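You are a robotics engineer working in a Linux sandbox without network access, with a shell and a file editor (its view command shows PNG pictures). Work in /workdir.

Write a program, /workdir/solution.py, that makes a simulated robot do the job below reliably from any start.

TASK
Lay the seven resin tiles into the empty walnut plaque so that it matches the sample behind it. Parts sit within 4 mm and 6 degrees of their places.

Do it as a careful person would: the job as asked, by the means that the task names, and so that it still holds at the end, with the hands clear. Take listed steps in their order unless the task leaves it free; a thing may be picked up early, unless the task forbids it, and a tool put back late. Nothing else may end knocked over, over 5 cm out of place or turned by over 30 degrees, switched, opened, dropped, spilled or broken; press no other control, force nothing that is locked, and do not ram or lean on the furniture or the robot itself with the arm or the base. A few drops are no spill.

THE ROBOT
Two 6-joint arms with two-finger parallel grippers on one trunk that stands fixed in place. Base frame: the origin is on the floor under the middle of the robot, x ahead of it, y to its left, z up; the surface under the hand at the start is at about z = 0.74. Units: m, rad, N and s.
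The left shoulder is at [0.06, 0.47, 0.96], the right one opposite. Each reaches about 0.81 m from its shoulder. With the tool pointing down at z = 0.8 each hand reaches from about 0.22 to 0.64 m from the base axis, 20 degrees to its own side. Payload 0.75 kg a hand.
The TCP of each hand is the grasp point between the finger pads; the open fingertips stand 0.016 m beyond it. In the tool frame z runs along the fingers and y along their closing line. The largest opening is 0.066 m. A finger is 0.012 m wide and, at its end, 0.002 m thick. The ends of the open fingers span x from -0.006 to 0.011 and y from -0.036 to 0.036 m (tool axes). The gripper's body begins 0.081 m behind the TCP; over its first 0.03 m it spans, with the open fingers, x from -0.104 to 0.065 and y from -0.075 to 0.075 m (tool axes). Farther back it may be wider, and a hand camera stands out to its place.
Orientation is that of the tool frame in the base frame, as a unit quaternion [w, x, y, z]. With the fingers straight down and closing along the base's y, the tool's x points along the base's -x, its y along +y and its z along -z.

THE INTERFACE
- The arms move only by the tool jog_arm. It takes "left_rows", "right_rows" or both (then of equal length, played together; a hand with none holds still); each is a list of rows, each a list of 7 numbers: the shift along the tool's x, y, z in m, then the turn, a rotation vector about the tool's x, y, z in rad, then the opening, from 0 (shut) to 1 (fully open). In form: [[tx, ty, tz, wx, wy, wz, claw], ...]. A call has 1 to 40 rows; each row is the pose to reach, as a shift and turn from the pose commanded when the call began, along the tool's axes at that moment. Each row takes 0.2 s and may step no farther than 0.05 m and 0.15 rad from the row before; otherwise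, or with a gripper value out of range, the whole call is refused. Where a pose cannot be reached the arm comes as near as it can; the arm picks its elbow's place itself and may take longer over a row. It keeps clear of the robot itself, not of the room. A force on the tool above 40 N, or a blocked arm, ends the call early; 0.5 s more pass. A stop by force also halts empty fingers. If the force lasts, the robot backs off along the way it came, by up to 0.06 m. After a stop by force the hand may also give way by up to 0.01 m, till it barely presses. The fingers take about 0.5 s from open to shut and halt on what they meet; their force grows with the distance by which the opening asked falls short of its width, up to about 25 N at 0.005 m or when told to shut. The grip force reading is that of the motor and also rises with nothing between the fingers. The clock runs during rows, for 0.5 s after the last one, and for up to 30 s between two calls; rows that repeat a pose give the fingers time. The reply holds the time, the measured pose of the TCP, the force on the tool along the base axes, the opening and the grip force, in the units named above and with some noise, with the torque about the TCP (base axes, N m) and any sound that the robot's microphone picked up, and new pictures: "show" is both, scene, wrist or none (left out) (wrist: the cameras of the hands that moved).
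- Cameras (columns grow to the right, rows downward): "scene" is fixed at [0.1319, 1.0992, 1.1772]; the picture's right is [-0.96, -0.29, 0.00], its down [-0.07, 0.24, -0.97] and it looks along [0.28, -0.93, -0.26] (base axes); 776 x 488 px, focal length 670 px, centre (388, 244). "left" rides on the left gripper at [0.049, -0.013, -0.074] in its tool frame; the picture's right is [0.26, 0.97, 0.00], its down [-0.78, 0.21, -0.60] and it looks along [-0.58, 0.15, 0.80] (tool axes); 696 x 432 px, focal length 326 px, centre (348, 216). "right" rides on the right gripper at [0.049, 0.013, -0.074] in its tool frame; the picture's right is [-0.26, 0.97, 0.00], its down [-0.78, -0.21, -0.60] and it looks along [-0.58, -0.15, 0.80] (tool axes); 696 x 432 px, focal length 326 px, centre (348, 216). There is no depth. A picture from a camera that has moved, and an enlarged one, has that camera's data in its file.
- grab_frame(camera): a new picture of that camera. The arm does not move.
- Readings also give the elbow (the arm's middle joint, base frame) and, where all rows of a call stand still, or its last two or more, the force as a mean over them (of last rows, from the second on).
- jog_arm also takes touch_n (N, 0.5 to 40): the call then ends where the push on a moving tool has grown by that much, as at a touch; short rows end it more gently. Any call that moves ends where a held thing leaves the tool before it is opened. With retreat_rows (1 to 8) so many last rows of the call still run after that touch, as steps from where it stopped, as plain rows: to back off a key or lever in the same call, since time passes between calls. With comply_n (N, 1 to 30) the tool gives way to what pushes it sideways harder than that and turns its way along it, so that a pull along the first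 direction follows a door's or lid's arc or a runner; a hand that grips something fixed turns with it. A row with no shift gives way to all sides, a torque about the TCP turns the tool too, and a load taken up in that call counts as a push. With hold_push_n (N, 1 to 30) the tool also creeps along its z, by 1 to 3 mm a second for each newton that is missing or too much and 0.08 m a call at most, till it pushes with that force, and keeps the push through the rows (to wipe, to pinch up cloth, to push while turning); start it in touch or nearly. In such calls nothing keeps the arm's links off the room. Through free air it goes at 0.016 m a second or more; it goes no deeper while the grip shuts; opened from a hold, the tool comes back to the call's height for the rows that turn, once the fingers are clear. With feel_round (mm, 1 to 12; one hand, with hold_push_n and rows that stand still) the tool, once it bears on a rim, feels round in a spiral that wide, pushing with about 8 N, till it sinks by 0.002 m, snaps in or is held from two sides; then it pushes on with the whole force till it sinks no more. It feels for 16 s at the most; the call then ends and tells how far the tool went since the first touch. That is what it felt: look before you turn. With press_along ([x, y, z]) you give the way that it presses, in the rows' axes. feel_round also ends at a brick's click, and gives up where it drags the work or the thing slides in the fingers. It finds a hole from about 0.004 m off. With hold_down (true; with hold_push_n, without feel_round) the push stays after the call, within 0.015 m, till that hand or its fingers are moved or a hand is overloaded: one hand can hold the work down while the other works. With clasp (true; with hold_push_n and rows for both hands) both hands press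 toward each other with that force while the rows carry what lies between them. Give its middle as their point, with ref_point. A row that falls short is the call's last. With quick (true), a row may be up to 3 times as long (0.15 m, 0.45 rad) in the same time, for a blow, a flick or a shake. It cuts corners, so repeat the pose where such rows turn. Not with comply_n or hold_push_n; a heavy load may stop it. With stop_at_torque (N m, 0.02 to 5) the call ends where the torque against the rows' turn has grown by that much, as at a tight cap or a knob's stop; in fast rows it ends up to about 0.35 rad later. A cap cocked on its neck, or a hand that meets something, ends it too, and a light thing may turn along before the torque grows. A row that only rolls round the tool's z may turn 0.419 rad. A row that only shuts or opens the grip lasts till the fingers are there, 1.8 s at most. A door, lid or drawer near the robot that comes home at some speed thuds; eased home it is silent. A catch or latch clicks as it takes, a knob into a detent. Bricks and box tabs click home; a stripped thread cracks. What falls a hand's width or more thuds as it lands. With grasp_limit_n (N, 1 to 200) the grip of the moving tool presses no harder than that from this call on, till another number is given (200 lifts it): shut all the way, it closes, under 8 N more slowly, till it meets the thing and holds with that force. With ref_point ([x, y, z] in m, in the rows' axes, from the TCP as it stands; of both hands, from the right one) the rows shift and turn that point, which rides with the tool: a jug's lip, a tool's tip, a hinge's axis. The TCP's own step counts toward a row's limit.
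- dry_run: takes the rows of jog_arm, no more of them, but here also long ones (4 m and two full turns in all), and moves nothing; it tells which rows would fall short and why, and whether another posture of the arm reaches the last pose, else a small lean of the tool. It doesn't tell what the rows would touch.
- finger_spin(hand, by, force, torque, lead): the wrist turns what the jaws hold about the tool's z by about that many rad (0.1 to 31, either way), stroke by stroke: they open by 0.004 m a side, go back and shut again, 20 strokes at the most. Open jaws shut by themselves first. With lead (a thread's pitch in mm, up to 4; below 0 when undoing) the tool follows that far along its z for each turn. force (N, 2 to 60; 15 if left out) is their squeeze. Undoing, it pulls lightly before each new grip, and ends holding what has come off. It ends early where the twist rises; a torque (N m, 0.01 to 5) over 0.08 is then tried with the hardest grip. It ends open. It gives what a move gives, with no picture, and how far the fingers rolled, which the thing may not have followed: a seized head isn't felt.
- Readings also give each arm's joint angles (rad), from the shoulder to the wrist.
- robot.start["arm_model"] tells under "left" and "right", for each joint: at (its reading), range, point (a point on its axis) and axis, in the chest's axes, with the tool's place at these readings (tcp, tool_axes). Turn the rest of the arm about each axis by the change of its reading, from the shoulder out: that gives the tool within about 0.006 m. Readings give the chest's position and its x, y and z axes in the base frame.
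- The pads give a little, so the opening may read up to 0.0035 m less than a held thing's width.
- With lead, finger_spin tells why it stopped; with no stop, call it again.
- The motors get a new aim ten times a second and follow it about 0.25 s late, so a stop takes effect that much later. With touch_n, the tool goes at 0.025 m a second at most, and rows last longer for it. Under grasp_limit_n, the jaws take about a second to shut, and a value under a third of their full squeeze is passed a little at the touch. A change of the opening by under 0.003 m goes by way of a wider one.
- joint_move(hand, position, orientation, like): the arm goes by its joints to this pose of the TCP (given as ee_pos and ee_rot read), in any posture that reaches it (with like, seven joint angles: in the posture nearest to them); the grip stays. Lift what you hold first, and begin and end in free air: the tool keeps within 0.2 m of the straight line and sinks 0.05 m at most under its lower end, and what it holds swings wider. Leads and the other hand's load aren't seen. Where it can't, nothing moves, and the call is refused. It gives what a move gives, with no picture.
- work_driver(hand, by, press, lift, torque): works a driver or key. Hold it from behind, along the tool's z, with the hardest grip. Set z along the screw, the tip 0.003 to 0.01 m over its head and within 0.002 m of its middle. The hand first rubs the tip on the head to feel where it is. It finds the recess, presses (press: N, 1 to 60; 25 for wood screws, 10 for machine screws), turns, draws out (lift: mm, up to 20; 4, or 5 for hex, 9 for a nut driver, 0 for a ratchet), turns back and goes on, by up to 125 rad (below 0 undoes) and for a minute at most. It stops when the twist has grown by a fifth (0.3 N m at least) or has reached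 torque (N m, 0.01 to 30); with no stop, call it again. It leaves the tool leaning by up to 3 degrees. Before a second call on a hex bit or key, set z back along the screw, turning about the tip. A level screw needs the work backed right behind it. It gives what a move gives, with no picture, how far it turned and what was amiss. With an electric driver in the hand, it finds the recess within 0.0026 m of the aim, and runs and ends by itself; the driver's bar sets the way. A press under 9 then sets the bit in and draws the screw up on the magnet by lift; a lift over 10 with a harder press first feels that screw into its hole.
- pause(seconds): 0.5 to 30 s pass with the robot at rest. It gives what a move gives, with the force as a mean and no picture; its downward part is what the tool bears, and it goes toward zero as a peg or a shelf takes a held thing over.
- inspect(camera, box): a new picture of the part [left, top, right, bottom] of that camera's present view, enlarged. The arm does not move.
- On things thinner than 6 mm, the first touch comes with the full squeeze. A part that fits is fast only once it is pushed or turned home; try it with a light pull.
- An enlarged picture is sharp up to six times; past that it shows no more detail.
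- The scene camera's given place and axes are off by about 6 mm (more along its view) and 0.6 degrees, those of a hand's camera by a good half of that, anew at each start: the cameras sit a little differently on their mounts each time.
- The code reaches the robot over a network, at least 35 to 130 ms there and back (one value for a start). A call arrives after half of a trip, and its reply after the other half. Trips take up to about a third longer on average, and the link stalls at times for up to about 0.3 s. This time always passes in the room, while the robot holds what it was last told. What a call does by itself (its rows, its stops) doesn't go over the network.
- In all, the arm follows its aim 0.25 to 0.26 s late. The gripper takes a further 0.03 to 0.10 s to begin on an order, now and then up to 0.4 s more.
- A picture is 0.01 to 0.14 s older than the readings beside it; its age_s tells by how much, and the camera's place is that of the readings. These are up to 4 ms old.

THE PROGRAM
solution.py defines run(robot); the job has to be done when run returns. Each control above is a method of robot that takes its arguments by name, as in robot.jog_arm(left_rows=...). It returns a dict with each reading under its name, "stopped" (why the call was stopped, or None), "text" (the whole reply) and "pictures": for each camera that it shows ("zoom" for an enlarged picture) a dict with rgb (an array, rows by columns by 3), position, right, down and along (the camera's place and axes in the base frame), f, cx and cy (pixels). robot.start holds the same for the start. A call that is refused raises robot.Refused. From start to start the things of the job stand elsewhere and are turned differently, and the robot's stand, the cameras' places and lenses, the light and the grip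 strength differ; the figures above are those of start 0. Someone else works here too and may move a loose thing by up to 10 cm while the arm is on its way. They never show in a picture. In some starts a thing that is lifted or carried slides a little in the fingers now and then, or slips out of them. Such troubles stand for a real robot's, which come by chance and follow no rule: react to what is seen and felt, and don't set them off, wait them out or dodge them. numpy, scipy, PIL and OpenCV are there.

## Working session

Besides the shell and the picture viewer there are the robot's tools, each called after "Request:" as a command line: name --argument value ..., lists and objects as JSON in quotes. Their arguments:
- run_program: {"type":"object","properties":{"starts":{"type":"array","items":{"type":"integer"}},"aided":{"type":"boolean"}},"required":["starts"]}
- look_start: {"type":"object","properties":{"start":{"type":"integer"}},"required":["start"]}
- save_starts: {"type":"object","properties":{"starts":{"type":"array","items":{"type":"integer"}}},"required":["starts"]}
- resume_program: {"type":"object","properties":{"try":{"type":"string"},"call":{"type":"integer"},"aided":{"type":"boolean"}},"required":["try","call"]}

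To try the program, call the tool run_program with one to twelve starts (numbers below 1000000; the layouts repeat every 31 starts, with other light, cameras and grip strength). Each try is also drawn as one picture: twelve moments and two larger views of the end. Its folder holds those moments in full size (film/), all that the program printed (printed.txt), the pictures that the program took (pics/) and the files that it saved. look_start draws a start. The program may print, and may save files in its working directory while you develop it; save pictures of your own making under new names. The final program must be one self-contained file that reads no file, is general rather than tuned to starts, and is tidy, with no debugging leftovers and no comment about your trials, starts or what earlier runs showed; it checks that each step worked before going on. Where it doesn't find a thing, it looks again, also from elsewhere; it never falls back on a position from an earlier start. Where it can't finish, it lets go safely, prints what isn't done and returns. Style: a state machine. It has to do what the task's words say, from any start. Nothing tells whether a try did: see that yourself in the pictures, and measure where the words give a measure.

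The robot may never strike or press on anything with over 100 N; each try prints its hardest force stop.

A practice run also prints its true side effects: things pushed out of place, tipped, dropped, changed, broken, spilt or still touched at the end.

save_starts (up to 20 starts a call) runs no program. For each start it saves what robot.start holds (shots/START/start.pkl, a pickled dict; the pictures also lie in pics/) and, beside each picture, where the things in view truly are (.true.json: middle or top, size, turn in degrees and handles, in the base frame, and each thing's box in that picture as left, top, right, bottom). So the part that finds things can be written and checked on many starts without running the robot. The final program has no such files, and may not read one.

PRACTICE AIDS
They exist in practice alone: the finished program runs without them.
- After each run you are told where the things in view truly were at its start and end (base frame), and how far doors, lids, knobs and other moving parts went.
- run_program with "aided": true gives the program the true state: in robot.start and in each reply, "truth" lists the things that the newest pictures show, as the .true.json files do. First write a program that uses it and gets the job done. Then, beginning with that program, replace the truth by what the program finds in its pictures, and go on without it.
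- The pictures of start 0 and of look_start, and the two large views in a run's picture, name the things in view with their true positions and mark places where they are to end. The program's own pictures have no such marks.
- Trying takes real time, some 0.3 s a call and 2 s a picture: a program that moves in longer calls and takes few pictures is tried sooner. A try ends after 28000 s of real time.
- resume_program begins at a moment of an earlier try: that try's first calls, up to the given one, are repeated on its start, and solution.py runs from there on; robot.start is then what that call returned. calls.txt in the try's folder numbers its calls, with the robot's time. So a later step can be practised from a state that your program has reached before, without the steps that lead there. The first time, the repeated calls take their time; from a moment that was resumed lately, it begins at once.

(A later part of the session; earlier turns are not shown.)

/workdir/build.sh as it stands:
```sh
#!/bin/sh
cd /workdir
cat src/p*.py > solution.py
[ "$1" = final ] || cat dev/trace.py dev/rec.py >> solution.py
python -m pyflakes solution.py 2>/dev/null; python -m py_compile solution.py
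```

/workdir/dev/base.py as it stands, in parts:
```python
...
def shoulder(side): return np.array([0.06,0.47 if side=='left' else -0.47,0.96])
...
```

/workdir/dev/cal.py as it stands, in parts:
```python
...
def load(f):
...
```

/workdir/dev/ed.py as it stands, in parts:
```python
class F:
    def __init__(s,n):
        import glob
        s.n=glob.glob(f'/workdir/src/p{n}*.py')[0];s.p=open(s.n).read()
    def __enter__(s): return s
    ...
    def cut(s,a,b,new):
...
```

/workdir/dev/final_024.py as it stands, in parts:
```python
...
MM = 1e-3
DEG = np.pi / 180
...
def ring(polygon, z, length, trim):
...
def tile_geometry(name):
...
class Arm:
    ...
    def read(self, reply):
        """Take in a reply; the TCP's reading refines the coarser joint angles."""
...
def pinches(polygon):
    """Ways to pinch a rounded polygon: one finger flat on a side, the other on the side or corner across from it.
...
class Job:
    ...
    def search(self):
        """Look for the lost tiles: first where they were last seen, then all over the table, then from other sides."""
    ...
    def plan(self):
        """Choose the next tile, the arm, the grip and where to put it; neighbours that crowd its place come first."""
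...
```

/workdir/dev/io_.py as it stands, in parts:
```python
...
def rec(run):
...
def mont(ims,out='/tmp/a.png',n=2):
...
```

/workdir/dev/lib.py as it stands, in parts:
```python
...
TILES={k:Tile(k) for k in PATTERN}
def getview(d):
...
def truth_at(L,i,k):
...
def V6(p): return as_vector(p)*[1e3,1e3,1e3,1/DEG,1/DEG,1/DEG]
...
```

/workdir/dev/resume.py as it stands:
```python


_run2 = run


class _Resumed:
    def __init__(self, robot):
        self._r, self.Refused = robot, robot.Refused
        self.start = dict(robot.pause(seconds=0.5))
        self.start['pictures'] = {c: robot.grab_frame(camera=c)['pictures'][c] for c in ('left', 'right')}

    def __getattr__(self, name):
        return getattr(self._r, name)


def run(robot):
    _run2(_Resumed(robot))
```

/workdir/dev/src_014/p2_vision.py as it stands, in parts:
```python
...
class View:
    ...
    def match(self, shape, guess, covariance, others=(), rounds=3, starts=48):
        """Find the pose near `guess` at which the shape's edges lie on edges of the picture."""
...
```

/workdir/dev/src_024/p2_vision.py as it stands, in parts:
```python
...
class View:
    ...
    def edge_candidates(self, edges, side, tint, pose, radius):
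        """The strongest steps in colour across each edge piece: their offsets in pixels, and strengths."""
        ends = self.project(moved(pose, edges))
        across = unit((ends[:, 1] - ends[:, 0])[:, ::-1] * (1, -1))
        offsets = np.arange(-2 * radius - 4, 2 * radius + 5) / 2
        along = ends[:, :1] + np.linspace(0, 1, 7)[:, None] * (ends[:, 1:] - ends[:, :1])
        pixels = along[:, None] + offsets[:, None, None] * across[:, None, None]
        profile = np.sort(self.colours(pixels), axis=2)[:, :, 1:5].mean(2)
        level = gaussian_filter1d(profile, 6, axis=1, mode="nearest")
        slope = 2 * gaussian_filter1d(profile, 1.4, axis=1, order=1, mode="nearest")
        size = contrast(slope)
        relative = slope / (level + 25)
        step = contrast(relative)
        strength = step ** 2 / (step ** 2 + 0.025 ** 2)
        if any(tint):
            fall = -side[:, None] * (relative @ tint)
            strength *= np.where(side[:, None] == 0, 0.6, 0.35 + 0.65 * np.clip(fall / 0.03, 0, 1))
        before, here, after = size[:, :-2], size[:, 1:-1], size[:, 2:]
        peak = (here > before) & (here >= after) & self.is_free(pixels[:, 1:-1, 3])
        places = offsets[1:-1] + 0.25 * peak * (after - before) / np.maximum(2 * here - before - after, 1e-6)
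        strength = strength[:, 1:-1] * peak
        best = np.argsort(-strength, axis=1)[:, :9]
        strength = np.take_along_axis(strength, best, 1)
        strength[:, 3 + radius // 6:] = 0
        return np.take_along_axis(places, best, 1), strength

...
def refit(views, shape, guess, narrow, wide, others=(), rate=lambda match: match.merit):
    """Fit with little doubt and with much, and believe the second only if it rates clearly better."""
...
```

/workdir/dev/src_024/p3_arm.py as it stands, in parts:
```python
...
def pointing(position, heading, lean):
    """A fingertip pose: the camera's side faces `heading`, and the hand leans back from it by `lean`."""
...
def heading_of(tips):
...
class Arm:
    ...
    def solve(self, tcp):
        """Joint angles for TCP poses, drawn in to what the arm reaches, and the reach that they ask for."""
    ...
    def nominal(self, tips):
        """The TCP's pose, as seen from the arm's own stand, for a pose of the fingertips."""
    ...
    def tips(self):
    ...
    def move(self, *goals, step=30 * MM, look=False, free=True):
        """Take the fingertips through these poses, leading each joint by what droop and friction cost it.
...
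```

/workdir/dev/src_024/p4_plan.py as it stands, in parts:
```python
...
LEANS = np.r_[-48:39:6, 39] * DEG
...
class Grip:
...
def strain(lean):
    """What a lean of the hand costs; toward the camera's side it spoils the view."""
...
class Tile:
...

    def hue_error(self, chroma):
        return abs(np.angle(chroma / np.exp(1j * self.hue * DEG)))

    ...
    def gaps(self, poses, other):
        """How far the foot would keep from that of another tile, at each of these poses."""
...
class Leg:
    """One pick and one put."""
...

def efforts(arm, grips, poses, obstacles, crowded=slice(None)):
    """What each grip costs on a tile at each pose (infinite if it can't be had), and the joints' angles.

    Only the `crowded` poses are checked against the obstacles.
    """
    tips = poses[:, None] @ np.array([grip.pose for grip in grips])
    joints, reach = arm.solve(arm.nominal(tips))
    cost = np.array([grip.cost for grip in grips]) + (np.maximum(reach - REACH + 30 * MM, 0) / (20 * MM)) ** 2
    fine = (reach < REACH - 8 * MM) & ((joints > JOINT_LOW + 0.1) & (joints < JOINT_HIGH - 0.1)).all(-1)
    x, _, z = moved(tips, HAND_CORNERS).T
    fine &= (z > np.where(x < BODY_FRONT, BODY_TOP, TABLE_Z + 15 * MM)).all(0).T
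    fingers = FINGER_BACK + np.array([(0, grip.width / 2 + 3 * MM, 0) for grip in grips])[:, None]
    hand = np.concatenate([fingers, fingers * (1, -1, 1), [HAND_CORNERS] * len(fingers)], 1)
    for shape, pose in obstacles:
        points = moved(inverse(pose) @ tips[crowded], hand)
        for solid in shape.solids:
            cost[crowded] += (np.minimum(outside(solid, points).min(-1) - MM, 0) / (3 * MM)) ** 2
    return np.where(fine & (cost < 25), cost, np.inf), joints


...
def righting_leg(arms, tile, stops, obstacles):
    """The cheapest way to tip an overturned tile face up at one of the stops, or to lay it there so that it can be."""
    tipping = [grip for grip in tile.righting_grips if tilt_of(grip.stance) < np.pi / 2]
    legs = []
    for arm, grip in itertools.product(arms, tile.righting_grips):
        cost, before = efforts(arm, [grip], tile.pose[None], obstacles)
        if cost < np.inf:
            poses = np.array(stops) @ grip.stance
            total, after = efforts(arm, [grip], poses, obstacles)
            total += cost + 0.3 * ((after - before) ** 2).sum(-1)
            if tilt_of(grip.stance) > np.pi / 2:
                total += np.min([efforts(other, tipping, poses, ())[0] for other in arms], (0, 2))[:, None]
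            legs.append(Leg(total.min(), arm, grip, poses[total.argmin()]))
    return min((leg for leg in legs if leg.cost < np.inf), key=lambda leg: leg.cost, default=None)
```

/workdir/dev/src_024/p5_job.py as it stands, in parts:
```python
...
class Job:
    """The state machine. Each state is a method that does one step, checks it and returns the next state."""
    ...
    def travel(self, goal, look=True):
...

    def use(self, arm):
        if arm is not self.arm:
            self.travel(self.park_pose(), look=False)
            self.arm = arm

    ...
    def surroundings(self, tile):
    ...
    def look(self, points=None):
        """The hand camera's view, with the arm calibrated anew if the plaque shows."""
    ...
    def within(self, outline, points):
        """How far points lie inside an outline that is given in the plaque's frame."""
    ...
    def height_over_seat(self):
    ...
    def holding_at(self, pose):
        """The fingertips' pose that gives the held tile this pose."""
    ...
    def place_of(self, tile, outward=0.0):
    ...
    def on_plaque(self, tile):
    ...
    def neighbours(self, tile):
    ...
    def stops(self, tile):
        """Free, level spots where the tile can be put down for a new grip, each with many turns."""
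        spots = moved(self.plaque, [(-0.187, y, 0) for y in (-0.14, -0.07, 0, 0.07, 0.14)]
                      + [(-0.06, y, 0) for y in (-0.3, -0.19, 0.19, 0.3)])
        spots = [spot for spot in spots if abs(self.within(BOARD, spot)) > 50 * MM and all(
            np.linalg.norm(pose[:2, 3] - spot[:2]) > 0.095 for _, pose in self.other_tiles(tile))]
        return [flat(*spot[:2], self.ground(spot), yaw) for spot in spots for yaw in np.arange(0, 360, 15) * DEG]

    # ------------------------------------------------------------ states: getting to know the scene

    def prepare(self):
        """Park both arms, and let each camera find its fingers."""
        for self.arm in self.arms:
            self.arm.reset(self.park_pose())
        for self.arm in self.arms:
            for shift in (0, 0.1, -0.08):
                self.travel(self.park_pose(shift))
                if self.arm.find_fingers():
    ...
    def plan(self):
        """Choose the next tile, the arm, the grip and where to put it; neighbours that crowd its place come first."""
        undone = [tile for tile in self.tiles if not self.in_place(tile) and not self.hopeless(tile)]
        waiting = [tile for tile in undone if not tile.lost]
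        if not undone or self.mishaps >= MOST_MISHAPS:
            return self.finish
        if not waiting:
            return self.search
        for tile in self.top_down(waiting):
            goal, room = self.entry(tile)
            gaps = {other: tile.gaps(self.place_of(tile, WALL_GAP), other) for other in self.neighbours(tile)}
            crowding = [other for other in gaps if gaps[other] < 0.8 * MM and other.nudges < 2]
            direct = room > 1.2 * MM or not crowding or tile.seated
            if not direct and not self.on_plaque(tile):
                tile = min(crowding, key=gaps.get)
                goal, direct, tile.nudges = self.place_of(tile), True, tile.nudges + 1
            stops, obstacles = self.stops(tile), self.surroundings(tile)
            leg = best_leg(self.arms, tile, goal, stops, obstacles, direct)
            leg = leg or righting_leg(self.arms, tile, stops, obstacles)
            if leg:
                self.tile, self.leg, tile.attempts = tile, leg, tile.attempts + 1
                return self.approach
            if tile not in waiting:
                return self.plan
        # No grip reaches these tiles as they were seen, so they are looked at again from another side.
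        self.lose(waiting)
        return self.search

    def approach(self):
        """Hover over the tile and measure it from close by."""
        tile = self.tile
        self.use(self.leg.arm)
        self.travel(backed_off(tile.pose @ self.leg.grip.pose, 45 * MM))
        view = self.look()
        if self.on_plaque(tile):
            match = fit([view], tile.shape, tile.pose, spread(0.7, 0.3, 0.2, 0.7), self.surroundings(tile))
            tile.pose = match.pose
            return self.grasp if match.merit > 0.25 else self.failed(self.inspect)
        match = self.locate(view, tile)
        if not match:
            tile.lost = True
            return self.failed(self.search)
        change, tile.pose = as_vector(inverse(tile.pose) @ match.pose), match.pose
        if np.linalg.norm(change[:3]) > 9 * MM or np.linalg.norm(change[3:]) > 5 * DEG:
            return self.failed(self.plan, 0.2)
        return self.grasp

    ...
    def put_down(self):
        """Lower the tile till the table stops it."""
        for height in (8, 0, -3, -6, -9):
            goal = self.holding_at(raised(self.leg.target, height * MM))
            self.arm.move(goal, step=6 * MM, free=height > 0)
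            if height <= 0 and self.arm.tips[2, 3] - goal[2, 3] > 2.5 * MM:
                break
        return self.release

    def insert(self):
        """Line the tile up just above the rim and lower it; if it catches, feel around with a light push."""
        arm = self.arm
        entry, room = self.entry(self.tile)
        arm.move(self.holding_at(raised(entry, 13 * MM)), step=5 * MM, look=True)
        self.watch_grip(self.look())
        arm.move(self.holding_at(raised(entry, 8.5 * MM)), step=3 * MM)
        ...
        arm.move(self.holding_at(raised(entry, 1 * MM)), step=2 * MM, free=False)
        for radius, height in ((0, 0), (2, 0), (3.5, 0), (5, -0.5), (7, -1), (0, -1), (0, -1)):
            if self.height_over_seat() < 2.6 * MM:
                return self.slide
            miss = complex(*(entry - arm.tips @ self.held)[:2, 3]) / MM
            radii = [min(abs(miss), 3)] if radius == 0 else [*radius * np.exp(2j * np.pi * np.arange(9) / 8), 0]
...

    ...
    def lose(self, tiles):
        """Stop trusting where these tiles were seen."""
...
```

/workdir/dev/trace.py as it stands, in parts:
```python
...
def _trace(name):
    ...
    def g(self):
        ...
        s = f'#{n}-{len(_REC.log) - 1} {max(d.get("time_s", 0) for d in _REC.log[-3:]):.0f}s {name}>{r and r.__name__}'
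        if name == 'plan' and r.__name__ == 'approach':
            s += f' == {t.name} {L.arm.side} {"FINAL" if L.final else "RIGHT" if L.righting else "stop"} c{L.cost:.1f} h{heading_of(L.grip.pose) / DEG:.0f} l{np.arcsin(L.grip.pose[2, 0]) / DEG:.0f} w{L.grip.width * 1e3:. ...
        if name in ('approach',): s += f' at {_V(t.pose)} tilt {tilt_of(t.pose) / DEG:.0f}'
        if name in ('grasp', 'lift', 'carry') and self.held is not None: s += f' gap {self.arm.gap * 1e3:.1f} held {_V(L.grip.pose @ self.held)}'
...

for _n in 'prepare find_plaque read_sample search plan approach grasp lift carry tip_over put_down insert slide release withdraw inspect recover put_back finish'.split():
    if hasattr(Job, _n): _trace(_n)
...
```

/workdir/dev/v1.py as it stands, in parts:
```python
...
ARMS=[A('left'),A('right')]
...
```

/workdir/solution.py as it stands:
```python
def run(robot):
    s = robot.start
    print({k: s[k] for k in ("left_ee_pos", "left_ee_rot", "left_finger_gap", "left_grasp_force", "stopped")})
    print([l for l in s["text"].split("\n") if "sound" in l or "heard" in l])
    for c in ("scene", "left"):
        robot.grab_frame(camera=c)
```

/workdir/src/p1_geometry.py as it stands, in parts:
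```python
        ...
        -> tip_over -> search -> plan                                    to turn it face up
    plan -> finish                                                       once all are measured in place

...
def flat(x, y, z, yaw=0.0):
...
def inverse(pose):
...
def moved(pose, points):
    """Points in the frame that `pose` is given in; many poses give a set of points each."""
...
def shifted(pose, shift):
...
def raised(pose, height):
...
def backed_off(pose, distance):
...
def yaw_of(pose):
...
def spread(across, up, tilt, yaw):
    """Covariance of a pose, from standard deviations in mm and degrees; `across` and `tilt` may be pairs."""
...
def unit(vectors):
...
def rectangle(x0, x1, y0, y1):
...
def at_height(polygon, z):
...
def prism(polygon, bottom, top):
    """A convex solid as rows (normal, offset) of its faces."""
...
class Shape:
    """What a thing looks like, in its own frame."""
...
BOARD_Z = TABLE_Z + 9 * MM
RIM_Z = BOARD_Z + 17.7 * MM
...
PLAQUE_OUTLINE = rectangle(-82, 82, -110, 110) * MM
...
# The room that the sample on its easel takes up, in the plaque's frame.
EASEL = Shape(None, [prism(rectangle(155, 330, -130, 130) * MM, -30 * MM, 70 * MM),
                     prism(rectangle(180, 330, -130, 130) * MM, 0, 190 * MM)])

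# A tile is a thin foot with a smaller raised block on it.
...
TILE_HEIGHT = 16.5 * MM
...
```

```bash
cd /workdir; cp dev/final_024.py solution.py; cd dev; cat > v5.py <<'E'
from lib import *
import re,collections
C=collections.Counter()
for run in sorted(glob.glob('/workdir/runs/0[12]*')):
    if not os.path.exists(run+'/out.txt') or int(run.split('/')[-1][:3])<16: continue
    L=pickle.load(open(run+'/rec.pkl','rb'));lines=open(run+'/out.txt').read().split('\n')
    for n,l in enumerate(lines):
        if 'plan>approach' in l: plan=l.split('==')[1]
        m=re.match(r'#(\d+)-(\d+) \S+ insert>(\w+) rel (.*)',l)
        if m:
            a,b=int(m[1]),int(m[2]);k=plan.split()[0];side=plan.split()[1]
            looks=[i for i in range(a,b+1) if L[i]['pictures']][1:]
            C[len(looks),m[3]]+=1
            if len(looks)>=3:
                z=[round((truth_at(L,i,k)['centre'][2]-.771)*1e3) for i in looks]
                F=[round(np.linalg.norm(L[i][side+'_ft_force'])) for i in looks]
                nxt=next((x for x in lines[n:] if 'inspect>' in x),'')
                r=re.search(k[:2]+r'\([^)]*\)',nxt)
                print(run[-12:],' '.join(plan.split()[:9]),m[3],z,F,'est',m[4].split()[2],r and r[0])
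print(sorted(C.items()))
for t in TILES.values():
    block=tile_geometry(t.name)[2];outline=ring(block,0,.5*MM,0)[:,0,:2]
    for p,h,w,f in list(pinches(block))[::2]:
        al=np.array([np.cos(h),np.sin(h)]);n=np.array([-al[1],al[0]])
        pl,de=(outline-p)@al,(outline-p)@n
        prof=[np.ptp(de[abs(pl-x*MM)<.6*MM])*1e3 if (abs(pl-x*MM)<.6*MM).any() else 0 for x in range(-9,10,3)]
        print(t.name,'h%.0f w%.1f f%.2f'%(h/DEG,w*1e3,f),np.round(prof,1))
E
python v5.py; grep -h "plan>approach" ../runs/0{18,19,20,21,22,26}*/out.txt | awk '$7=="FINAL"{print $5,$6,$9,$10,$11}' | sort | uniq -c | awk '$1>1' | column -c 200
```

```text
016_start113 white left FINAL c6.6 h118 l-24 w32.2 room 1.6 slide [7, 7, 7, 0] [11, 19, 20, 20] est 1.4 wh(0.7,-1.3,-0.3)
016_start114 green right FINAL c4.9 h12 l39 w43.2 room 2.2 slide [4, 3, 2, 2, 0] [19, 18, 11, 18, 19] est 0.7 gr(1.0,-0.9,0.2)
016_start115 purple right FINAL c15.6 h62 l24 w26.4 room 0.9 release [15, 14, 14, -14, -14, -14, -14] [24, 27, 20, 27, 29, 26, 27] est 20.2 pu(UP -18.0,17.2,12.5,18.6,-6.2,10.6)
018_start124 green right FINAL c4.9 h90 l36 w36.7 room 2.6 slide [4, 5, 4, 4, 3, 3] [18, 15, 18, 8, 4, 6] est 2.6 gr(-1.3,-1.2,-0.1)
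018_start127 green right FINAL c4.5 h90 l30 w36.7 room 2.6 slide [3, 3, 4, 4, 2] [23, 23, 21, 20, 20] est 2.3 gr(0.1,0.0,1.0)
018_start154 pink right FINAL c4.8 h-90 l-0 w35.6 room 1.6 slide [1, 2, 1, 1, 1] [14, 17, 18, 18, 17] est 2.5 pi(-0.9,0.9,0.0)
/019_start10 white left FINAL c3.3 h-62 l18 w32.2 room 1.5 release [-13, -13, -13, -13, -13, -13, -13] [16, 27, 27, 25, 26, 20, 23] est 21.8 None
s/019_start3 white left FINAL c3.8 h-62 l30 w32.2 room 1.4 release [-13, -13, -13, -13, -13, -13, -13] [19, 27, 22, 27, 25, 20, 24] est 25.5 None
/021_start13 purple right FINAL c4.8 h12 l24 w36.2 room 1.7 release [-13, -13, -13, -13, -13, -13, -13] [14, 24, 14, 20, 20, 18, 16] est 8.6 None
s/021_start8 purple right FINAL c5.7 h12 l12 w36.2 room 1.6 release [-13, -13, -13, -13, -13, -13, -13] [9, 20, 7, 15, 20, 10, 11] est 5.3 None
/022_start20 orange right FINAL c4.6 h90 l12 w49.3 room 4.1 release [2, 2, 1, 0, 1, 3, 1] [22, 8, 22, 22, 20, 18, 18] est 6.6 or(4.3,2.7,-0.5)
s/022_start8 purple right FINAL c5.8 h12 l12 w36.2 room 1.4 slide [1, 0, 0] [15, 7, 14] est 2.3 pu(1.1,1.6,-0.1)
026_start331 purple right FINAL c14.8 h-118 l-48 w26.4 room 1.2 release [6, 6, 3, 3, 3, 3, 3] [6, 8, 17, 17, 17, 5, 20] est 3.3 pu(-3.8,0.1,1.5)
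[((0, 'slide'), 232), ((1, 'slide'), 50), ((2, 'slide'), 11), ((3, 'slide'), 1), ((4, 'slide'), 1), ((5, 'slide'), 3), ((6, 'slide'), 1), ((7, 'release'), 7)]
blue h-90 w42.3 f0.58 [44.1 43.  41.8 40.7 39.5 38.4 37.2]
blue h0 w43.4 f0.00 [43.4 43.4 43.4 43.4 43.4 43.4 43.4]
blue h69 w43.9 f0.26 [40.  41.3 42.3 43.6 43.9 41.7 33.8]
blue h-180 w43.4 f0.00 [43.4 43.4 43.4 43.4 43.4 43.4 43.4]
orange h-90 w49.3 f0.56 [44.  46.5 47.3 48.1 48.9 49.9 50.7]
orange h-0 w31.9 f0.16 [29.4 29.9 30.4 31.1 31.6 32.1 32.6]
orange h106 w50.3 f0.36 [35.7 46.3 50.1 50.  49.2 48.4 47.6]
orange h-170 w31.8 f0.17 [32.6 32.1 31.5 31.  30.5 29.9 29.3]
teal h-111 w45.8 f0.25 [42.1 43.1 44.4 45.4 45.8 43.1 35.2]
teal h0 w43.4 f0.00 [43.4 43.4 43.4 43.4 43.4 43.4 43.4]
teal h90 w44.3 f0.58 [46.1 45.  43.8 42.7 41.5 40.4 39.2]
teal h-180 w43.4 f0.00 [43.4 43.4 43.4 43.4 43.4 43.4 43.4]
green h-74 w36.4 f0.34 [37.8 37.  36.2 35.2 34.4 33.6 32.8]
green h-0 w43.2 f0.22 [40.3 40.9 41.6 42.3 42.9 43.5 44.2]
green h90 w36.7 f0.35 [32.9 33.7 34.5 35.5 36.3 37.1 37.9]
green h-168 w43.2 f0.22 [44.  43.5 42.9 42.3 41.6 41.  40.3]
pink h-90 w35.6 f0.87 [30.4 32.1 33.7 35.1 35.6 33.5 16.4]
pink h10 w52.6 f0.65 [31.5 48.2 52.4 52.3 51.8 51.3 47.8]
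pink h118 w34.7 f0.65 [23.4 32.9 34.7 34.1 32.5 30.8 29.4]
pink h180 w53.4 f1.33 [46.1 51.3 52.4 52.9 53.4 51.8  0. ]
purple h-118 w26.4 f0.07 [21.9 23.3 24.9 26.3 25.6 22.7 19. ]
purple h12 w36.2 f0.55 [25.3 28.7 32.5 35.5 36.2 34.5 21.9]
purple h90 w26.6 f1.00 [29.  27.3 25.7 24.3 22.6 21.  19.3]
purple h-180 w37.2 f0.72 [ 0.  33.6 35.6 36.2 36.9 37.2 33.1]
white h-62 w32.2 f0.02 [19.5 25.3 30.6 32.2 30.8 26.3 21.7]
white h62 w32.2 f0.01 [21.7 26.3 30.8 32.2 30.6 25.3 19.5]
white h180 w33.8 f0.02 [21.6 27.4 32.2 33.8 32.2 26.5 20.7]bash: column: command not found
```

```bash
cd /workdir; cat dev/ed.py; cat > /tmp/e.py <<'E'
def sub(f,a,b):
    f='/workdir/src/'+f;s=open(f).read();assert s.count(a)==1,(s.count(a),a);open(f,'w').write(s.replace(a,b))
sub('p2_vision.py','''            fall = -side[:, None] * (relative @ tint)
''','''            # Where glare bleaches the tint, the brightness falls instead.
            glare = cv2.dilate(profile.min(-1), np.ones((1, 9))) > 235
            fall = np.maximum(-side[:, None] * (relative @ tint), -side[:, None] * glare * relative.mean(-1))
''')
sub('p5_job.py','''        for radius, height in ((0, 0), (2, 0), (3.5, 0), (5, -0.5), (7, -1), (0, -1), (0, -1)):
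            if self.height_over_seat() < 2.6 * MM:
                return self.slide
''','''        # Once the foot is below the rim, a wide circle would only press on its neighbours.
        for enough, radius, height in ((2.6, 0, 0), (2.6, 2, 0), (4.2, 3.5, 0), (4.8, 5, -0.5), (4.8, 0, -1)):
            if self.height_over_seat() < enough * MM:
                return self.slide
''')
sub('p5_job.py','''        """Lower the tile till the table stops it."""
        for height in (8, 0, -3, -6, -9):
            goal = self.holding_at(raised(self.leg.target, height * MM))
            self.arm.move(goal, step=6 * MM, free=height > 0)
            if height <= 0 and self.arm.tips[2, 3] - goal[2, 3] > 2.5 * MM:
                break
        return self.release
''','''        """Set the tile on the table."""
        self.lower(self.holding_at(self.leg.target))
        return self.release
''')
sub('p5_job.py','''    def use(self, arm):
''','''    def lower(self, goal):
        """Lower the fingertips to this pose and on, till something stops them; False if nothing does."""
        for height in (8, 0, -3, -6, -9):
            self.arm.move(raised(goal, height * MM), step=6 * MM, free=height > 0)
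            if height <= 0 and self.arm.tips[2, 3] - goal[2, 3] > (height + 2.5) * MM:
                return True
        return False

    def use(self, arm):
''')
sub('p5_job.py','''    # ------------------------------------------------------------ states: getting to know the scene
''','''    def dragging_leg(self, tile, stops, obstacles):
        """The best way to draw the tile toward a stop along level ground, and no closer to anything that is near."""
        if self.on_plaque(tile) or not stops:
            return None
        paths = np.array([[shifted(tile.pose, length * flat(0, 0, 0, way)[:3, 0]) for length in np.r_[:121:20] * MM]
                          for way in yaw_of(self.plaque) + np.r_[:360:15] * DEG])
        hull, ground = moved(paths, tile.hull), self.ground(paths[..., :3, 3])
        room = np.min([*(-self.within(outline, hull).max(-1) for outline in (PLAQUE_OUTLINE, EASEL_FOOT)),
                       *(tile.gaps(paths, other) for other in self.tiles if other is not tile and not other.lost)], 0)
        blocked = (room < np.minimum(room[:, :1] - MM, 12 * MM)) | (ground > ground[:, :1])
        left = np.linalg.norm(paths[..., None, :2, 3] - np.array(stops)[:, :2, 3], axis=-1).min(-1)
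        legs = []
        for arm in self.arms:
            for grip in tile.touches(arm.shoulder):
                cost = efforts(arm, [grip], paths.reshape(-1, 4, 4), obstacles)[0].reshape(left.shape)
                cost = np.maximum.accumulate(np.where(blocked, np.inf, cost), 1) + left / (10 * MM)
                cost[:, :2] = np.inf
                legs.append(Leg(cost.min(), arm, grip, paths.reshape(-1, 4, 4)[cost.argmin()]))
        return cheapest(legs)

    # ------------------------------------------------------------ states: getting to know the scene
''')
sub('p5_job.py','''            leg = leg or righting_leg(self.arms, tile, stops, obstacles)
            if leg:
                self.tile, self.leg, tile.attempts = tile, leg, tile.attempts + 1
                return self.approach
''','''            leg = leg or righting_leg(self.arms, tile, stops, obstacles) or self.dragging_leg(tile, stops, obstacles)
            if leg:
                self.tile, self.leg, tile.attempts = tile, leg, tile.attempts + 1
                return self.approach if leg.grip.width else self.drag
''')
sub('p5_job.py','''    def approach(self):
''','''    def drag(self):
        """Press the shut fingers on a tile that no grip reaches, draw it along, and look where it has got to."""
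        arm, tile, leg = self.leg.arm, self.tile, self.leg
        start, end = tile.pose @ leg.grip.pose, leg.target @ leg.grip.pose
        self.use(arm)
        arm.opening = 0
        self.travel(backed_off(start, 40 * MM))
        self.look()
        self.lose([tile])
        if self.lower(start):
            press = arm.tips[2, 3] - start[2, 3] - 10 * MM
            arm.move(raised(start, press), raised(end, press), step=6 * MM, free=False)
            tile.pose = leg.target
        arm.move(raised(arm.tips, 30 * MM), step=6 * MM, free=False)
        arm.opening = FULL_GAP
        return self.search

    def approach(self):
''')
sub('p4_plan.py','''    return min((leg for leg in legs if leg.cost < np.inf), key=lambda leg: leg.cost, default=None)
''','''    return cheapest(legs)
''')
sub('p4_plan.py','''def efforts(''','''def cheapest(legs):
    return min((leg for leg in legs if leg.cost < np.inf), key=lambda leg: leg.cost, default=None)


def efforts(''')
sub('p4_plan.py','''    def hue_error(''','''    def touches(self, shoulder):
        """Grips of no width: the shut fingers on top of the tile as it lies, coming from that shoulder."""
        middle = moved(self.pose, (0, 0, TILE_HEIGHT / 2))
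        back = unit((shoulder - middle)[:2])
        point = np.r_[middle[:2] + 4 * MM * back, moved(self.pose, self.hull)[:, 2].max()]
        return [Grip(inverse(self.pose) @ pointing(point, np.arctan2(back[1], back[0]) + turn, lean), 0, strain(lean))
                for turn, lean in itertools.product((-15 * DEG, 0, 15 * DEG), LEANS[LEANS <= 0])]

    def hue_error(''')
sub('p1_geometry.py','''EASEL = Shape(None, [prism(rectangle(155, 330, -130, 130) * MM, -30 * MM, 70 * MM),
                     prism(rectangle(180, 330, -130, 130) * MM, 0, 190 * MM)])
''','''EASEL_FOOT = rectangle(155, 330, -130, 130) * MM
EASEL = Shape(None, [prism(EASEL_FOOT, -30 * MM, 70 * MM), prism(rectangle(180, 330, -130, 130) * MM, 0, 190 * MM)])
''')
sub('p1_geometry.py','''    plan -> finish  ''','''    plan -> drag -> search -> plan                                       to bring a tile within a grip's reach
    plan -> finish  ''')
E
python /tmp/e.py; sed -i "s/search plan approach grasp/search plan drag approach grasp/; s/if name == 'plan' and r.__name__ == 'approach':/if name == 'plan' and r.__name__ in ('approach', 'drag'):/; s/if name in ('approach',)/if name in ('approach', 'drag')/" dev/trace.py; ./build.sh
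cd dev; cat > v6.py <<'E'
from v1 import *
import time
J=Job.__new__(Job);J.arms=ARMS;J.tiles=list(TILES.values());J.plaque=flat(.532,-.01,RIM_Z)
for t in J.tiles: t.pose=J.place_of(t);t.lost=False;t.seated=True
t=TILES['orange'];f=t.corners;t.seated=False
t.pose=flat(.67,.044,BOARD_Z,92*DEG)@flat(*-(f.max(0)+f.min(0))/2)
t0=time.time();l=J.dragging_leg(t,J.stops(t),J.surroundings(t));print(time.time()-t0)
print(l and (l.cost,l.arm.side,V6(t.pose),V6(l.target),np.arcsin((t.pose@l.grip.pose)[2,0])/DEG))
for x in np.arange(.76,.63,-.02):
    row=[]
    for y in np.arange(-.01,.3,.04):
        s=''
        for yaw in (0,45,90):
            t.pose=flat(x,y,BOARD_Z,yaw*DEG);h=moved(t.pose,t.hull)
            if J.within(PLAQUE_OUTLINE,h).max()>0 or J.within(rectangle(172,330,-115,115)*MM,h).max()>0: s+=' ';continue
            if min(efforts(a,t.grips,t.pose[None],J.surroundings(t))[0].min() for a in ARMS)<np.inf: s+='g';continue
            s+='d' if J.dragging_leg(t,J.stops(t),J.surroundings(t)) else 'X'
        row.append(s)
    print('%.2f'%x,'|'.join(row))
E
python v6.py
```

```text
class F:
    def __init__(s,n):
        import glob
        s.n=glob.glob(f'/workdir/src/p{n}*.py')[0];s.p=open(s.n).read()
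    def __enter__(s): return s
    def __exit__(s,t,*a):
        if t is None: open(s.n,'w').write(s.p)
    def r(s,a,b):
        assert s.p.count(a)==1,(s.p.count(a),a)
        s.p=s.p.replace(a,b)
    def cut(s,a,b,new):
        i=s.p.index(a);j=s.p.index(b,i+1) if b else len(s.p)
        s.p=s.p[:i]+new+s.p[j:]
0.6657073497772217
None
0.76    |   |   |   |XXX|XXX|XXX|XXX
0.74    |   |   |   |XXX|XXX|ddd|ggg
0.72    |   |   |   |XXX|ddd|ggg|ggg
0.70    |   |   | X |ddd|ggg|ggg|ggg
0.68   X|  X|  X| gd|ggg|ggg|ggg|ggg
0.66 XXX|XXX|ddd|dgd|ggg|ggg|ggg|ggg
0.64    |   |   | gg|ggg|ggg|ggg|ggg
```

```bash
cd /workdir/dev; cat > v7.py <<'E'
from lib import *
import sys
out={}
for run in sorted(glob.glob('/workdir/runs/018*')+glob.glob('/workdir/runs/026*')+glob.glob('/workdir/runs/016*')):
    if not os.path.exists(run+'/rec.pkl'): continue
    L=rec(run);state=None
    for d in L:
        if 'view' in d and state in ('approach','lift','carry','inspect'):
            w=d['view'];v=getview(d)
            if state=='inspect' and 'zoom' not in d['pictures']: continue
            if (v.rgb.min(-1)>235).sum()>300:
                k=w['tile'];pose=w['tiles'][k][0]
                oth=[(TILES[n].shape,p[0]) for n,p in w['tiles'].items() if n!=k and not p[1]]+[(PLAQUE,w['plaque'])]
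                m=refit([v],TILES[k].shape,pose,spread(2,2,2,2.5),spread(4,5,8,6),oth)
                out[run[-12:],d['i'],k,state]=(m.merit,V6(inverse(pose)@m.pose))
        if d.get('job'): state=d['job'][-1]['state']
pickle.dump(out,open(sys.argv[1],'wb'))
E
(SRC=/workdir/dev/src_024 python v7.py /tmp/old.pkl &) ; python v7.py /tmp/new.pkl; sleep 15; python - <<'E'
import pickle,numpy as np
np.set_printoptions(precision=1,suppress=True)
a,b=(pickle.load(open(f'/tmp/{n}.pkl','rb')) for n in('old','new'))
print(len(a),'merit<.49',sum(v[0]<.49 for v in a.values()),sum(v[0]<.49 for v in b.values()))
n=0
for k in a:
    if np.abs(a[k][1]-b[k][1]).max()>2 or a[k][0]<.49:
        n+=1
        if n<45: print(*k,'%.2f %.2f'%(a[k][0],b[k][0]),a[k][1],b[k][1])
print(n)
E
```

```text
1012 merit<.49 32 27
016_start111 195 green approach 0.03 0.03 [-1.5  0.8 -0.7 -0.  -0.1  0.8] [-1.5  0.8 -0.7 -0.  -0.1  0.8]
016_start111 244 green approach 0.70 0.79 [-0.2 -0.5 -1.6 -2.6 -1.3  0.1] [-0.2 -0.2 -0.7  0.9 -0.9  0.1]
016_start111 372 purple approach 0.62 0.65 [ 0.6  0.9 -1.8  0.  -0.7  0. ] [ 1.2  3.5 -5.   0.2  1.3 -0. ]
016_start113 101 orange lift 0.74 0.67 [ 0.5  0.1  0.1 -5.8  4.9 -0.3] [ 0.5  0.2  0.2 -0.2  2.  -0. ]
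016_start113 210 green approach 0.56 0.69 [ 0.  -0.4 -0.3 -1.2 -0.2 -0.1] [-0.7  0.4 -2.5 -0.9 -1.  -0.1]
016_start114 217 green approach 0.72 0.66 [-0.9  0.1  5.3  4.3  5.9  1.1] [-0.7 -0.1  3.4  2.8  0.   0.2]
016_start115 72 orange approach 0.78 0.78 [ 2.8  3.  -5.2  0.9 -2.   0.3] [ 2.9  2.8 -6.2 -0.2  0.9  0.1]
016_start115 89 orange approach 0.29 0.30 [ 2.6  0.   1.1 -0.2  1.4 -1.3] [ 2.7  0.3  2.5  0.5  1.3 -1. ]
016_start115 354 purple inspect 0.37 0.34 [14.   2.4  3.7 -0.4  9.5 -0.5] [10.2 -2.   4.6  0.3 10.2 -0.5]
016_start115 394 purple inspect 0.49 0.49 [ 0.8  0.8  0.9 -4.6  1.4 -0.7] [ 0.8  0.8  0.9 -4.6  1.4 -0.7]
016_start115 415 purple lift 0.29 0.34 [ 0.   2.9  0.5  0.6 -1.7 -0.7] [-0.  -1.9 -2.1  0.6 -0.7  2. ]
016_start115 443 purple approach 0.54 0.71 [-0.7  0.4  0.9  1.1  3.  -0.1] [-0.3 -0.1 -0.5  1.  -0.8 -0.3]
016_start115 457 purple approach 0.72 0.71 [0.1 1.  0.6 0.3 2.  0.3] [-0.  -1.6  1.2  0.7 -1.3  0.2]
016_start115 485 purple approach 0.70 0.71 [0.6 1.6 0.8 0.7 1.8 0.3] [ 0.5 -0.6  1.   0.5 -1.3  0.4]
016_start115 499 purple approach 0.57 0.59 [ 0.   2.1 -0.1 -1.2 -1.3  0.2] [-0.2 -0.8  1.4 -0.4 -0.6  0.3]
016_start115 529 purple approach 0.46 0.72 [-0.4  0.2 -0.3  0.7 -0.7 -0.1] [-0.4  0.2 -0.4  0.6 -0.7 -0.1]
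016_start115 543 purple approach 0.48 0.66 [ 0.4  0.4 -0.6 -0.1 -0.5  0.3] [ 0.3 -0.  -0.4 -0.5 -0.4  0.3]
016_start115 547 purple lift 0.43 0.33 [-0.1  2.8  1.6 -5.3 -4.  -6. ] [-0.9 -1.1  2.1  1.1  0.1 -1.1]
016_start115 606 purple approach 0.64 0.66 [ 0.3  1.3  0.4 -0.   2.7  0.6] [ 0.1 -1.   1.   0.2 -0.5  0.6]
016_start115 620 purple inspect 0.30 0.30 [ 1.2 -0.3  0.4  0.   0.3 -0.7] [ 1.2 -0.3  0.4  0.   0.3 -0.7]
016_start115 648 purple approach 0.58 0.57 [-0.5  1.3 -0.7  0.3  2.6 -0.1] [-0.5 -0.3  0.   1.2 -0.8 -0. ]
016_start115 704 purple approach 0.46 0.70 [-0.3  0.1 -0.5  0.9 -0.6 -0.1] [-0.3  0.1 -0.6  0.9 -0.6 -0.1]
016_start115 718 purple approach 0.67 0.71 [-0.8 -0.7  2.9  0.3  2.9 -0.1] [ 0.4  0.6 -0.8 -0.1 -0.5 -0.1]
016_start115 746 purple approach 0.49 0.64 [-0.5 -1.   0.8 -0.4 -0.4  0.2] [-0.5 -0.7  0.5 -0.6 -0.4  0.2]
016_start115 768 purple lift 0.39 0.40 [-1.7  2.   0.4 -0.9  0.5 -0.9] [-1.6  0.4 -0.8  0.2 -1.2  0.8]
016_start115 769 purple carry 0.40 0.45 [-1.3  1.7  0.3  1.1  0.2 -0.4] [-0.2  2.2  2.2 -1.8  0.3 -0.2]
016_start115 790 purple carry 0.45 0.44 [-0.3 -0.8  1.4  0.2  0.2 -0.8] [ 0.1  0.3 -0.6  0.5 -0.  -0.3]
016_start115 822 purple inspect 0.43 0.43 [-2.3 -2.3 -7.9 -0.9  4.4  5.7] [-2.3 -2.3 -7.9 -0.9  4.4  5.7]
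016_start115 849 pink approach 0.47 0.47 [-1.5  1.4 -0.2 -7.7  8.1  0.1] [-1.5  1.4 -0.2 -7.7  8.1  0.1]
016_start115 860 pink inspect 0.43 0.43 [ 1.5  3.   1.6 -2.2  0.2 -3.3] [ 1.5  3.   1.6 -2.2  0.2 -3.3]
016_start116 108 teal approach 0.63 0.68 [-1.   0.4  1.9  0.5  1.3 -0.1] [-0.5  0.3 -0.7 -0.3 -0.4 -0.2]
016_start116 136 green approach 0.44 0.44 [ 1.4  2.9 -9.2 -0.8  6.5  0.9] [ 1.4  2.9 -9.2 -0.8  6.5  0.9]
016_start116 304 white approach 0.42 0.42 [ 6.6 -5.8  1.4  7.8 -1.   1.5] [ 6.6 -5.8  1.4  7.8 -1.   1.5]
016_start118 384 white inspect 0.46 0.46 [ 5.7  2.8 -6.1  1.   0.3 -0.7] [ 5.7  2.8 -6.1  1.   0.3 -0.7]
016_start118 386 white inspect 0.28 0.27 [ 0.4  1.1 -1.2 -4.4  5.8 -1.3] [ 0.7  0.6 -1.1 -4.3  5.5 -1. ]
016_start118 416 white inspect 0.44 0.44 [-0.6  0.4 -0.6 -0.1 -0.   0.1] [-0.6  0.4 -0.6 -0.1 -0.   0.1]
016_start119 110 teal approach 0.66 0.69 [-0.2  0.2 -0.8 -0.1  2.8  0.3] [-0.2  0.1 -0.2  0.5 -0.2 -0.2]
016_start119 209 pink approach 0.02 0.02 [ 0.3  0.6 -0.4  0.2 -0.9 -0.1] [ 0.3  0.6 -0.4  0.2 -0.9 -0.1]
016_start120 47 blue approach 0.30 0.30 [  0.2  -8.1  -3.7   0.3  16.4 -14.6] [  0.2  -8.1  -3.7   0.3  16.4 -14.6]
016_start120 51 blue approach 0.39 0.41 [ 1.5 -0.2  0.1  2.   0.9  0. ] [ 2.   4.6  2.  -0.7 -0.1  0.7]
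016_start120 217 green approach 0.68 0.72 [-0.3  0.9  1.6 -2.2  0.5 -0.1] [-1.1  1.9 -1.  -0.2 -0.6 -0.1]
016_start120 256 pink inspect 0.36 0.39 [ 0.2  1.1 -0.5 -1.8 -1.5  0. ] [-1.   3.2  0.9  0.6  0.9  0.9]
016_start120 269 pink lift 0.71 0.73 [-0.5  0.2  0.6 -1.1  0.3 -0.4] [-0.5  0.1 -0.4  1.5  1.8 -0.4]
016_start120 348 purple approach 0.63 0.76 [-3.2  1.3  9.1  0.1 -0.1  1.9] [-2.8  3.6  7.2  2.3 -0.8  1.8]
70
```

```bash
cd /workdir/dev; cat > v8.py <<'E'
from v1 import *
J=Job.__new__(Job);J.arms=ARMS;J.tiles=list(TILES.values());J.plaque=flat(.532,-.01,RIM_Z)
for t in J.tiles: t.pose=J.place_of(t);t.lost=False;t.seated=True
t=TILES['orange'];f=t.corners;t.seated=False
t.pose=flat(.67,.044,BOARD_Z,92*DEG)@flat(*-(f.max(0)+f.min(0))/2)
arm=ARMS[0];print(V6(t.pose))
for g in t.touches(arm.shoulder):
    tips=t.pose@g.pose;j,r=arm.solve(arm.nominal(tips))
    if r<.61: print('head %.0f lean %.0f reach %.3f'%(heading_of(tips)/DEG,np.arcsin(tips[2,0])/DEG,r),j,[round(efforts(arm,[g],t.pose[None],o)[0][0,0],1) for o in ([],J.surroundings(t)[:1],J.surroundings(t)[1:2],J.surroundings(t)[2:])])
for l in range(0,121,20):
    p=shifted(t.pose,(0,l*MM,0));h=moved(p,t.hull);print(l,-J.within(PLAQUE_OUTLINE,h).max(),-J.within(EASEL_FOOT,h).max(),J.ground(p[:3,3]),efforts(arm,t.touches(arm.shoulder),p[None],J.surroundings(t))[0].min())
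print(len(J.stops(t)))
E
python v8.py; python - <<'E'
import json,glob
for t in json.load(open(sorted(glob.glob('/workdir/shots/*/pics/*scene.true.json'))[0])):
    print(t)
E
```

```text
[672.58  40.66 749.     0.     0.    92.  ]
head 130 lean -48 reach 0.594 [-0.54  1.26  0.58 -0.49  0.54  0.66] [np.float64(inf), np.float64(inf), np.float64(inf), np.float64(inf)]
head 130 lean -42 reach 0.609 [-0.55  1.3   0.45 -0.33  0.71  0.5 ] [np.float64(inf), np.float64(inf), np.float64(inf), np.float64(inf)]
head 145 lean -48 reach 0.588 [-0.61  1.21  0.69 -0.    0.4   0.  ] [np.float64(inf), np.float64(inf), np.float64(inf), np.float64(inf)]
head 145 lean -42 reach 0.603 [-0.61  1.3   0.45  0.    0.66  0.  ] [np.float64(inf), np.float64(inf), np.float64(inf), np.float64(inf)]
head 160 lean -48 reach 0.594 [-0.68  1.26  0.58  0.49  0.54 -0.66] [np.float64(inf), np.float64(inf), np.float64(inf), np.float64(inf)]
head 160 lean -42 reach 0.609 [-0.67  1.3   0.45  0.33  0.71 -0.5 ] [np.float64(inf), np.float64(inf), np.float64(inf), np.float64(inf)]
0 0.03082777977795842 -0.008650337472330294 0.749 inf
20 0.03082777977795842 -0.008650337472330294 0.749 inf
40 0.03082777977795842 -0.008650337472330294 0.749 inf
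60 0.03082777977795842 -0.008650337472330294 0.749 4.41
80 0.03934522320536846 -0.008650337472330294 0.749 3.3533945376869947
100 0.04259276845686741 -0.008650337472330294 0.749 3.24
120 0.04259276845686741 0.01045436387251722 0.749 2.368318956635714
216
time_s
things
```

```bash
cd /workdir/dev; python - <<'E'
import pickle,glob,json
s=pickle.load(open(sorted(glob.glob('/workdir/shots/*/start.pkl'))[0],'rb'))
m=s['arm_model']['left']
print([j['range'] for j in (m['joints'] if 'joints' in m else m.values()) if isinstance(j,dict) and 'range' in j])
from ed import F
with F(4) as f:
    f.cut('        middle = moved(self.pose, (0, 0, TILE_HEIGHT / 2))','    def hue_error','''        top = moved(self.pose, self.hull)[:, 2].max()
        spots = moved(self.pose, at_height(0.4 * self.corners[:, :2], TILE_HEIGHT / 2))[:, :2]
        x, y = spots[np.linalg.norm(spots - shoulder[:2], axis=1).argmin()]
        heading = np.arctan2(shoulder[1] - y, shoulder[0] - x)
        return [Grip(inverse(self.pose) @ pointing((x, y, top), heading + turn, lean), 0, strain(lean))
                for turn, lean in itertools.product((0, -15 * DEG, 15 * DEG), LEANS[LEANS <= 0])]

''')
    f.r('def efforts(arm, grips, poses, obstacles, crowded=slice(None)):','def efforts(arm, grips, poses, obstacles, crowded=slice(None), spare=0.1):')
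    f.r('''are checked against the obstacles.
''','''are checked against the obstacles. The joints keep `spare` from their limits.
''')
    f.r('JOINT_LOW + 0.1) & (joints < JOINT_HIGH - 0.1)','JOINT_LOW + spare) & (joints < JOINT_HIGH - spare)')
with F(5) as f:
    f.r('paths.reshape(-1, 4, 4), obstacles)[0]','paths.reshape(-1, 4, 4), obstacles, spare=0)[0]')
E
python v6.py; cd ..; ./build.sh; cat dev/resume.py >> solution.py
```

```text
[]
0.6877553462982178
(np.float64(23.707467260697292), 'left', array([672.58,  40.66, 749.  ,   0.  ,   0.  ,  92.  ]), array([632.58, 109.95, 749.  ,   0.  ,   0.  ,  92.  ]), np.float64(-48.00000000000002))
0.76    |   |   |   |XXX|ddd|ddd|ddd
0.74    |   |   |   |ddd|ddd|ddd|ggg
0.72    |   |   |   |ddd|ddd|ggg|ggg
0.70    |   |   | d |ddd|ggg|ggg|ggg
0.68   X|  X|  d| gd|ggg|ggg|ggg|ggg
0.66 ddd|ddd|ddd|dgd|ggg|ggg|ggg|ggg
0.64    |   |   | gg|ggg|ggg|ggg|ggg
```

Request:
resume_program --try "025_start327" --call 284 --aided true

```text
start 327: the program ran to its end; ended at 1261 s after 226 calls; force stops 0; side effects: none; picture: runs/030_start327/film.png
truly, at the start (base frame, m): green inlay tile middle [0.458, 0.189, 0.758], turned -60.0 degrees; pink inlay tile middle [0.486, 0.289, 0.758], turned -165.0 degrees; orange inlay tile middle [0.57, 0.193, 0.758], turned -25.0 degrees; white inlay tile middle [0.596, 0.295, 0.758], turned -156.0 degrees; teal inlay tile middle [0.468, -0.205, 0.758], turned -170.0 degrees; purple inlay tile middle [0.51, -0.351, 0.758], turned -109.0 degrees; blue inlay tile middle [0.588, -0.208, 0.758], turned -144.0 degrees; empty walnut plaque middle [0.532, -0.01, 0.758], turned -90.0 degrees; inlay work board middle [0.672, -0.01, 0.748], turned -90.0 degrees
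truly, at the end (base frame, m): green inlay tile middle [0.561, -0.064, 0.771], turned -90.0 degrees; pink inlay tile middle [0.503, -0.02, 0.771], turned -90.0 degrees; orange inlay tile middle [0.669, 0.043, 0.758], turned 2.0 degrees; white inlay tile middle [0.532, -0.014, 0.771], turned -90.0 degrees; teal inlay tile middle [0.554, 0.046, 0.771], turned -90.0 degrees; purple inlay tile middle [0.561, -0.015, 0.771], turned -90.0 degrees; blue inlay tile middle [0.508, 0.046, 0.771], turned -90.0 degrees
Not in place: orange.
```

```bash
cd /workdir; grep -v "^#.*\(grasp\|lift\|carry\|release\|withdraw\|slide\)>" runs/030_start327/out.txt | cut -c1-190 | head -24; cd dev; cat > v9.py <<'E'
from lib import *
import sys
L=rec(sys.argv[1]);n=0;ims=[]
for d in L:
    if any(j['state']=='drag' for j in d.get('job',[])):
        k=d['job'][-1]['tile'];n+=1
        for e in L[d['i']+1:]:
            s=[a for a in ('left','right') if a+'_rows' in e['args']]
            if not s: continue
            s=s[0];print(e['i'],e[s+'_ee_pos'],e[s+'_ft_force'],e[s+'_joint angles'][1],e['stopped'],[(t['centre'],t['yaw']) for t in e.get('truth',[]) if t['name'].startswith(k)])
            if e['pictures']: ims.append(e['pictures'][s]['rgb'])
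            if any(j['state']=='plan' for j in e.get('job',[])): break
        if n>=int(sys.argv[2]): break
mont(ims[:4])
E
python v9.py 030_start327 1
```

```text
#1-4 687s prepare>find_plaque
#5-23 752s find_plaque>read_sample
#24-27 763s read_sample>search
#28-34 792s search>inspect lost []
#35-38 803s inspect>plan bl(-0.9,1.2,0.2) te(0.7,1.2,-0.1) pu(-0.1,0.5,-0.1)
#39-38 803s plan>drag == orange left stop c31.7 h56 l-48 w0.0 room 1.5 seated False
#39-43 819s drag>search at 650.6 -35.8 750.1 -0.1 -0.0 87.8 tilt 0
#44-47 830s search>plan lost [] orange at 684.7 11.2 750.1 -0.2 0.0 87.8 tilt 0
#48-47 830s plan>drag == orange left stop c31.7 h56 l-48 w0.0 room 1.5 seated False
#48-55 854s drag>search at 651.2 -38.5 750.1 -0.2 0.0 87.8 tilt 0
#56-59 865s search>plan lost [] orange at 683.5 11.5 750.1 -0.1 -0.1 88.2 tilt 0
#60-59 865s plan>drag == orange left stop c31.6 h56 l-48 w0.0 room 1.5 seated False
#60-67 901s drag>search at 650.0 -38.3 750.1 -0.1 -0.1 88.2 tilt 0
#68-71 912s search>plan lost [] orange at 683.7 11.2 750.0 -0.2 -0.0 87.7 tilt 0
#72-71 912s plan>drag == orange left stop c31.6 h56 l-48 w0.0 room 1.5 seated False
#72-79 935s drag>search at 650.2 -38.6 750.0 -0.2 -0.0 87.7 tilt 0
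#80-83 946s search>plan lost [] orange at 684.4 10.6 750.1 -0.2 0.0 87.8 tilt 0
#84-83 946s plan>drag == orange left stop c31.7 h56 l-48 w0.0 room 1.5 seated False
#84-91 969s drag>search at 650.8 -39.1 750.1 -0.2 0.0 87.8 tilt 0
#92-91 969s search>plan lost ['orange'] orange at 650.8 -39.1 750.1 -0.2 0.0 87.8 tilt 0
#92-91 969s plan>approach == green left stop c7.3 h12 l-0 w43.2 room 1.4 seated False
#92-93 975s approach>grasp at 501.0 187.3 748.2 0.1 -0.3 39.7 tilt 0
#101-103 995s put_down>release rel -0.5 -2.3 0.4 -0.6 0.3 0.1
#108-107 1002s plan>approach == green right FINAL c3.9 h12 l24 w43.2 room 1.4 seated False
39 [0.6198, 0.0629, 0.8091] [-6.6, 8.1, 5.2] 0.953 None [([0.67, 0.044, 0.758], 2.0)]
40 [0.6463, 0.0444, 0.7908] [-14.7, 11.1, 3.4] 1.126 None [([0.67, 0.044, 0.758], 2.0)]
41 [0.6476, 0.0446, 0.7867] [2.9, -2.6, 4.6] 1.134 None [([0.67, 0.044, 0.758], 2.0)]
42 [0.6182, -0.0047, 0.7782] [-10.8, 13.4, 5.4] 1.206 None [([0.67, 0.044, 0.758], 2.0)]
43 [0.6163, -0.0039, 0.8004] [9.2, -9.9, -6.4] 1.152 None [([0.67, 0.044, 0.758], 2.0)]
44 [0.377, 0.2931, 0.9292] [8.1, -5.2, -1.5] 0.119 None [([0.67, 0.044, 0.758], 2.0)]
45 [0.269, 0.4227, 0.9688] [5.3, -2.9, -0.2] -0.15 None [([0.67, 0.044, 0.758], 2.0)]
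46 [0.5617, -0.1657, 0.8716] [-15.9, -8.5, -0.7] 0.866 None [([0.67, 0.044, 0.758], 2.0)]
47 [0.5619, -0.1657, 0.8717] [-15.6, -8.7, -0.8] 0.866 None [([0.67, 0.044, 0.758], 2.0)]
```

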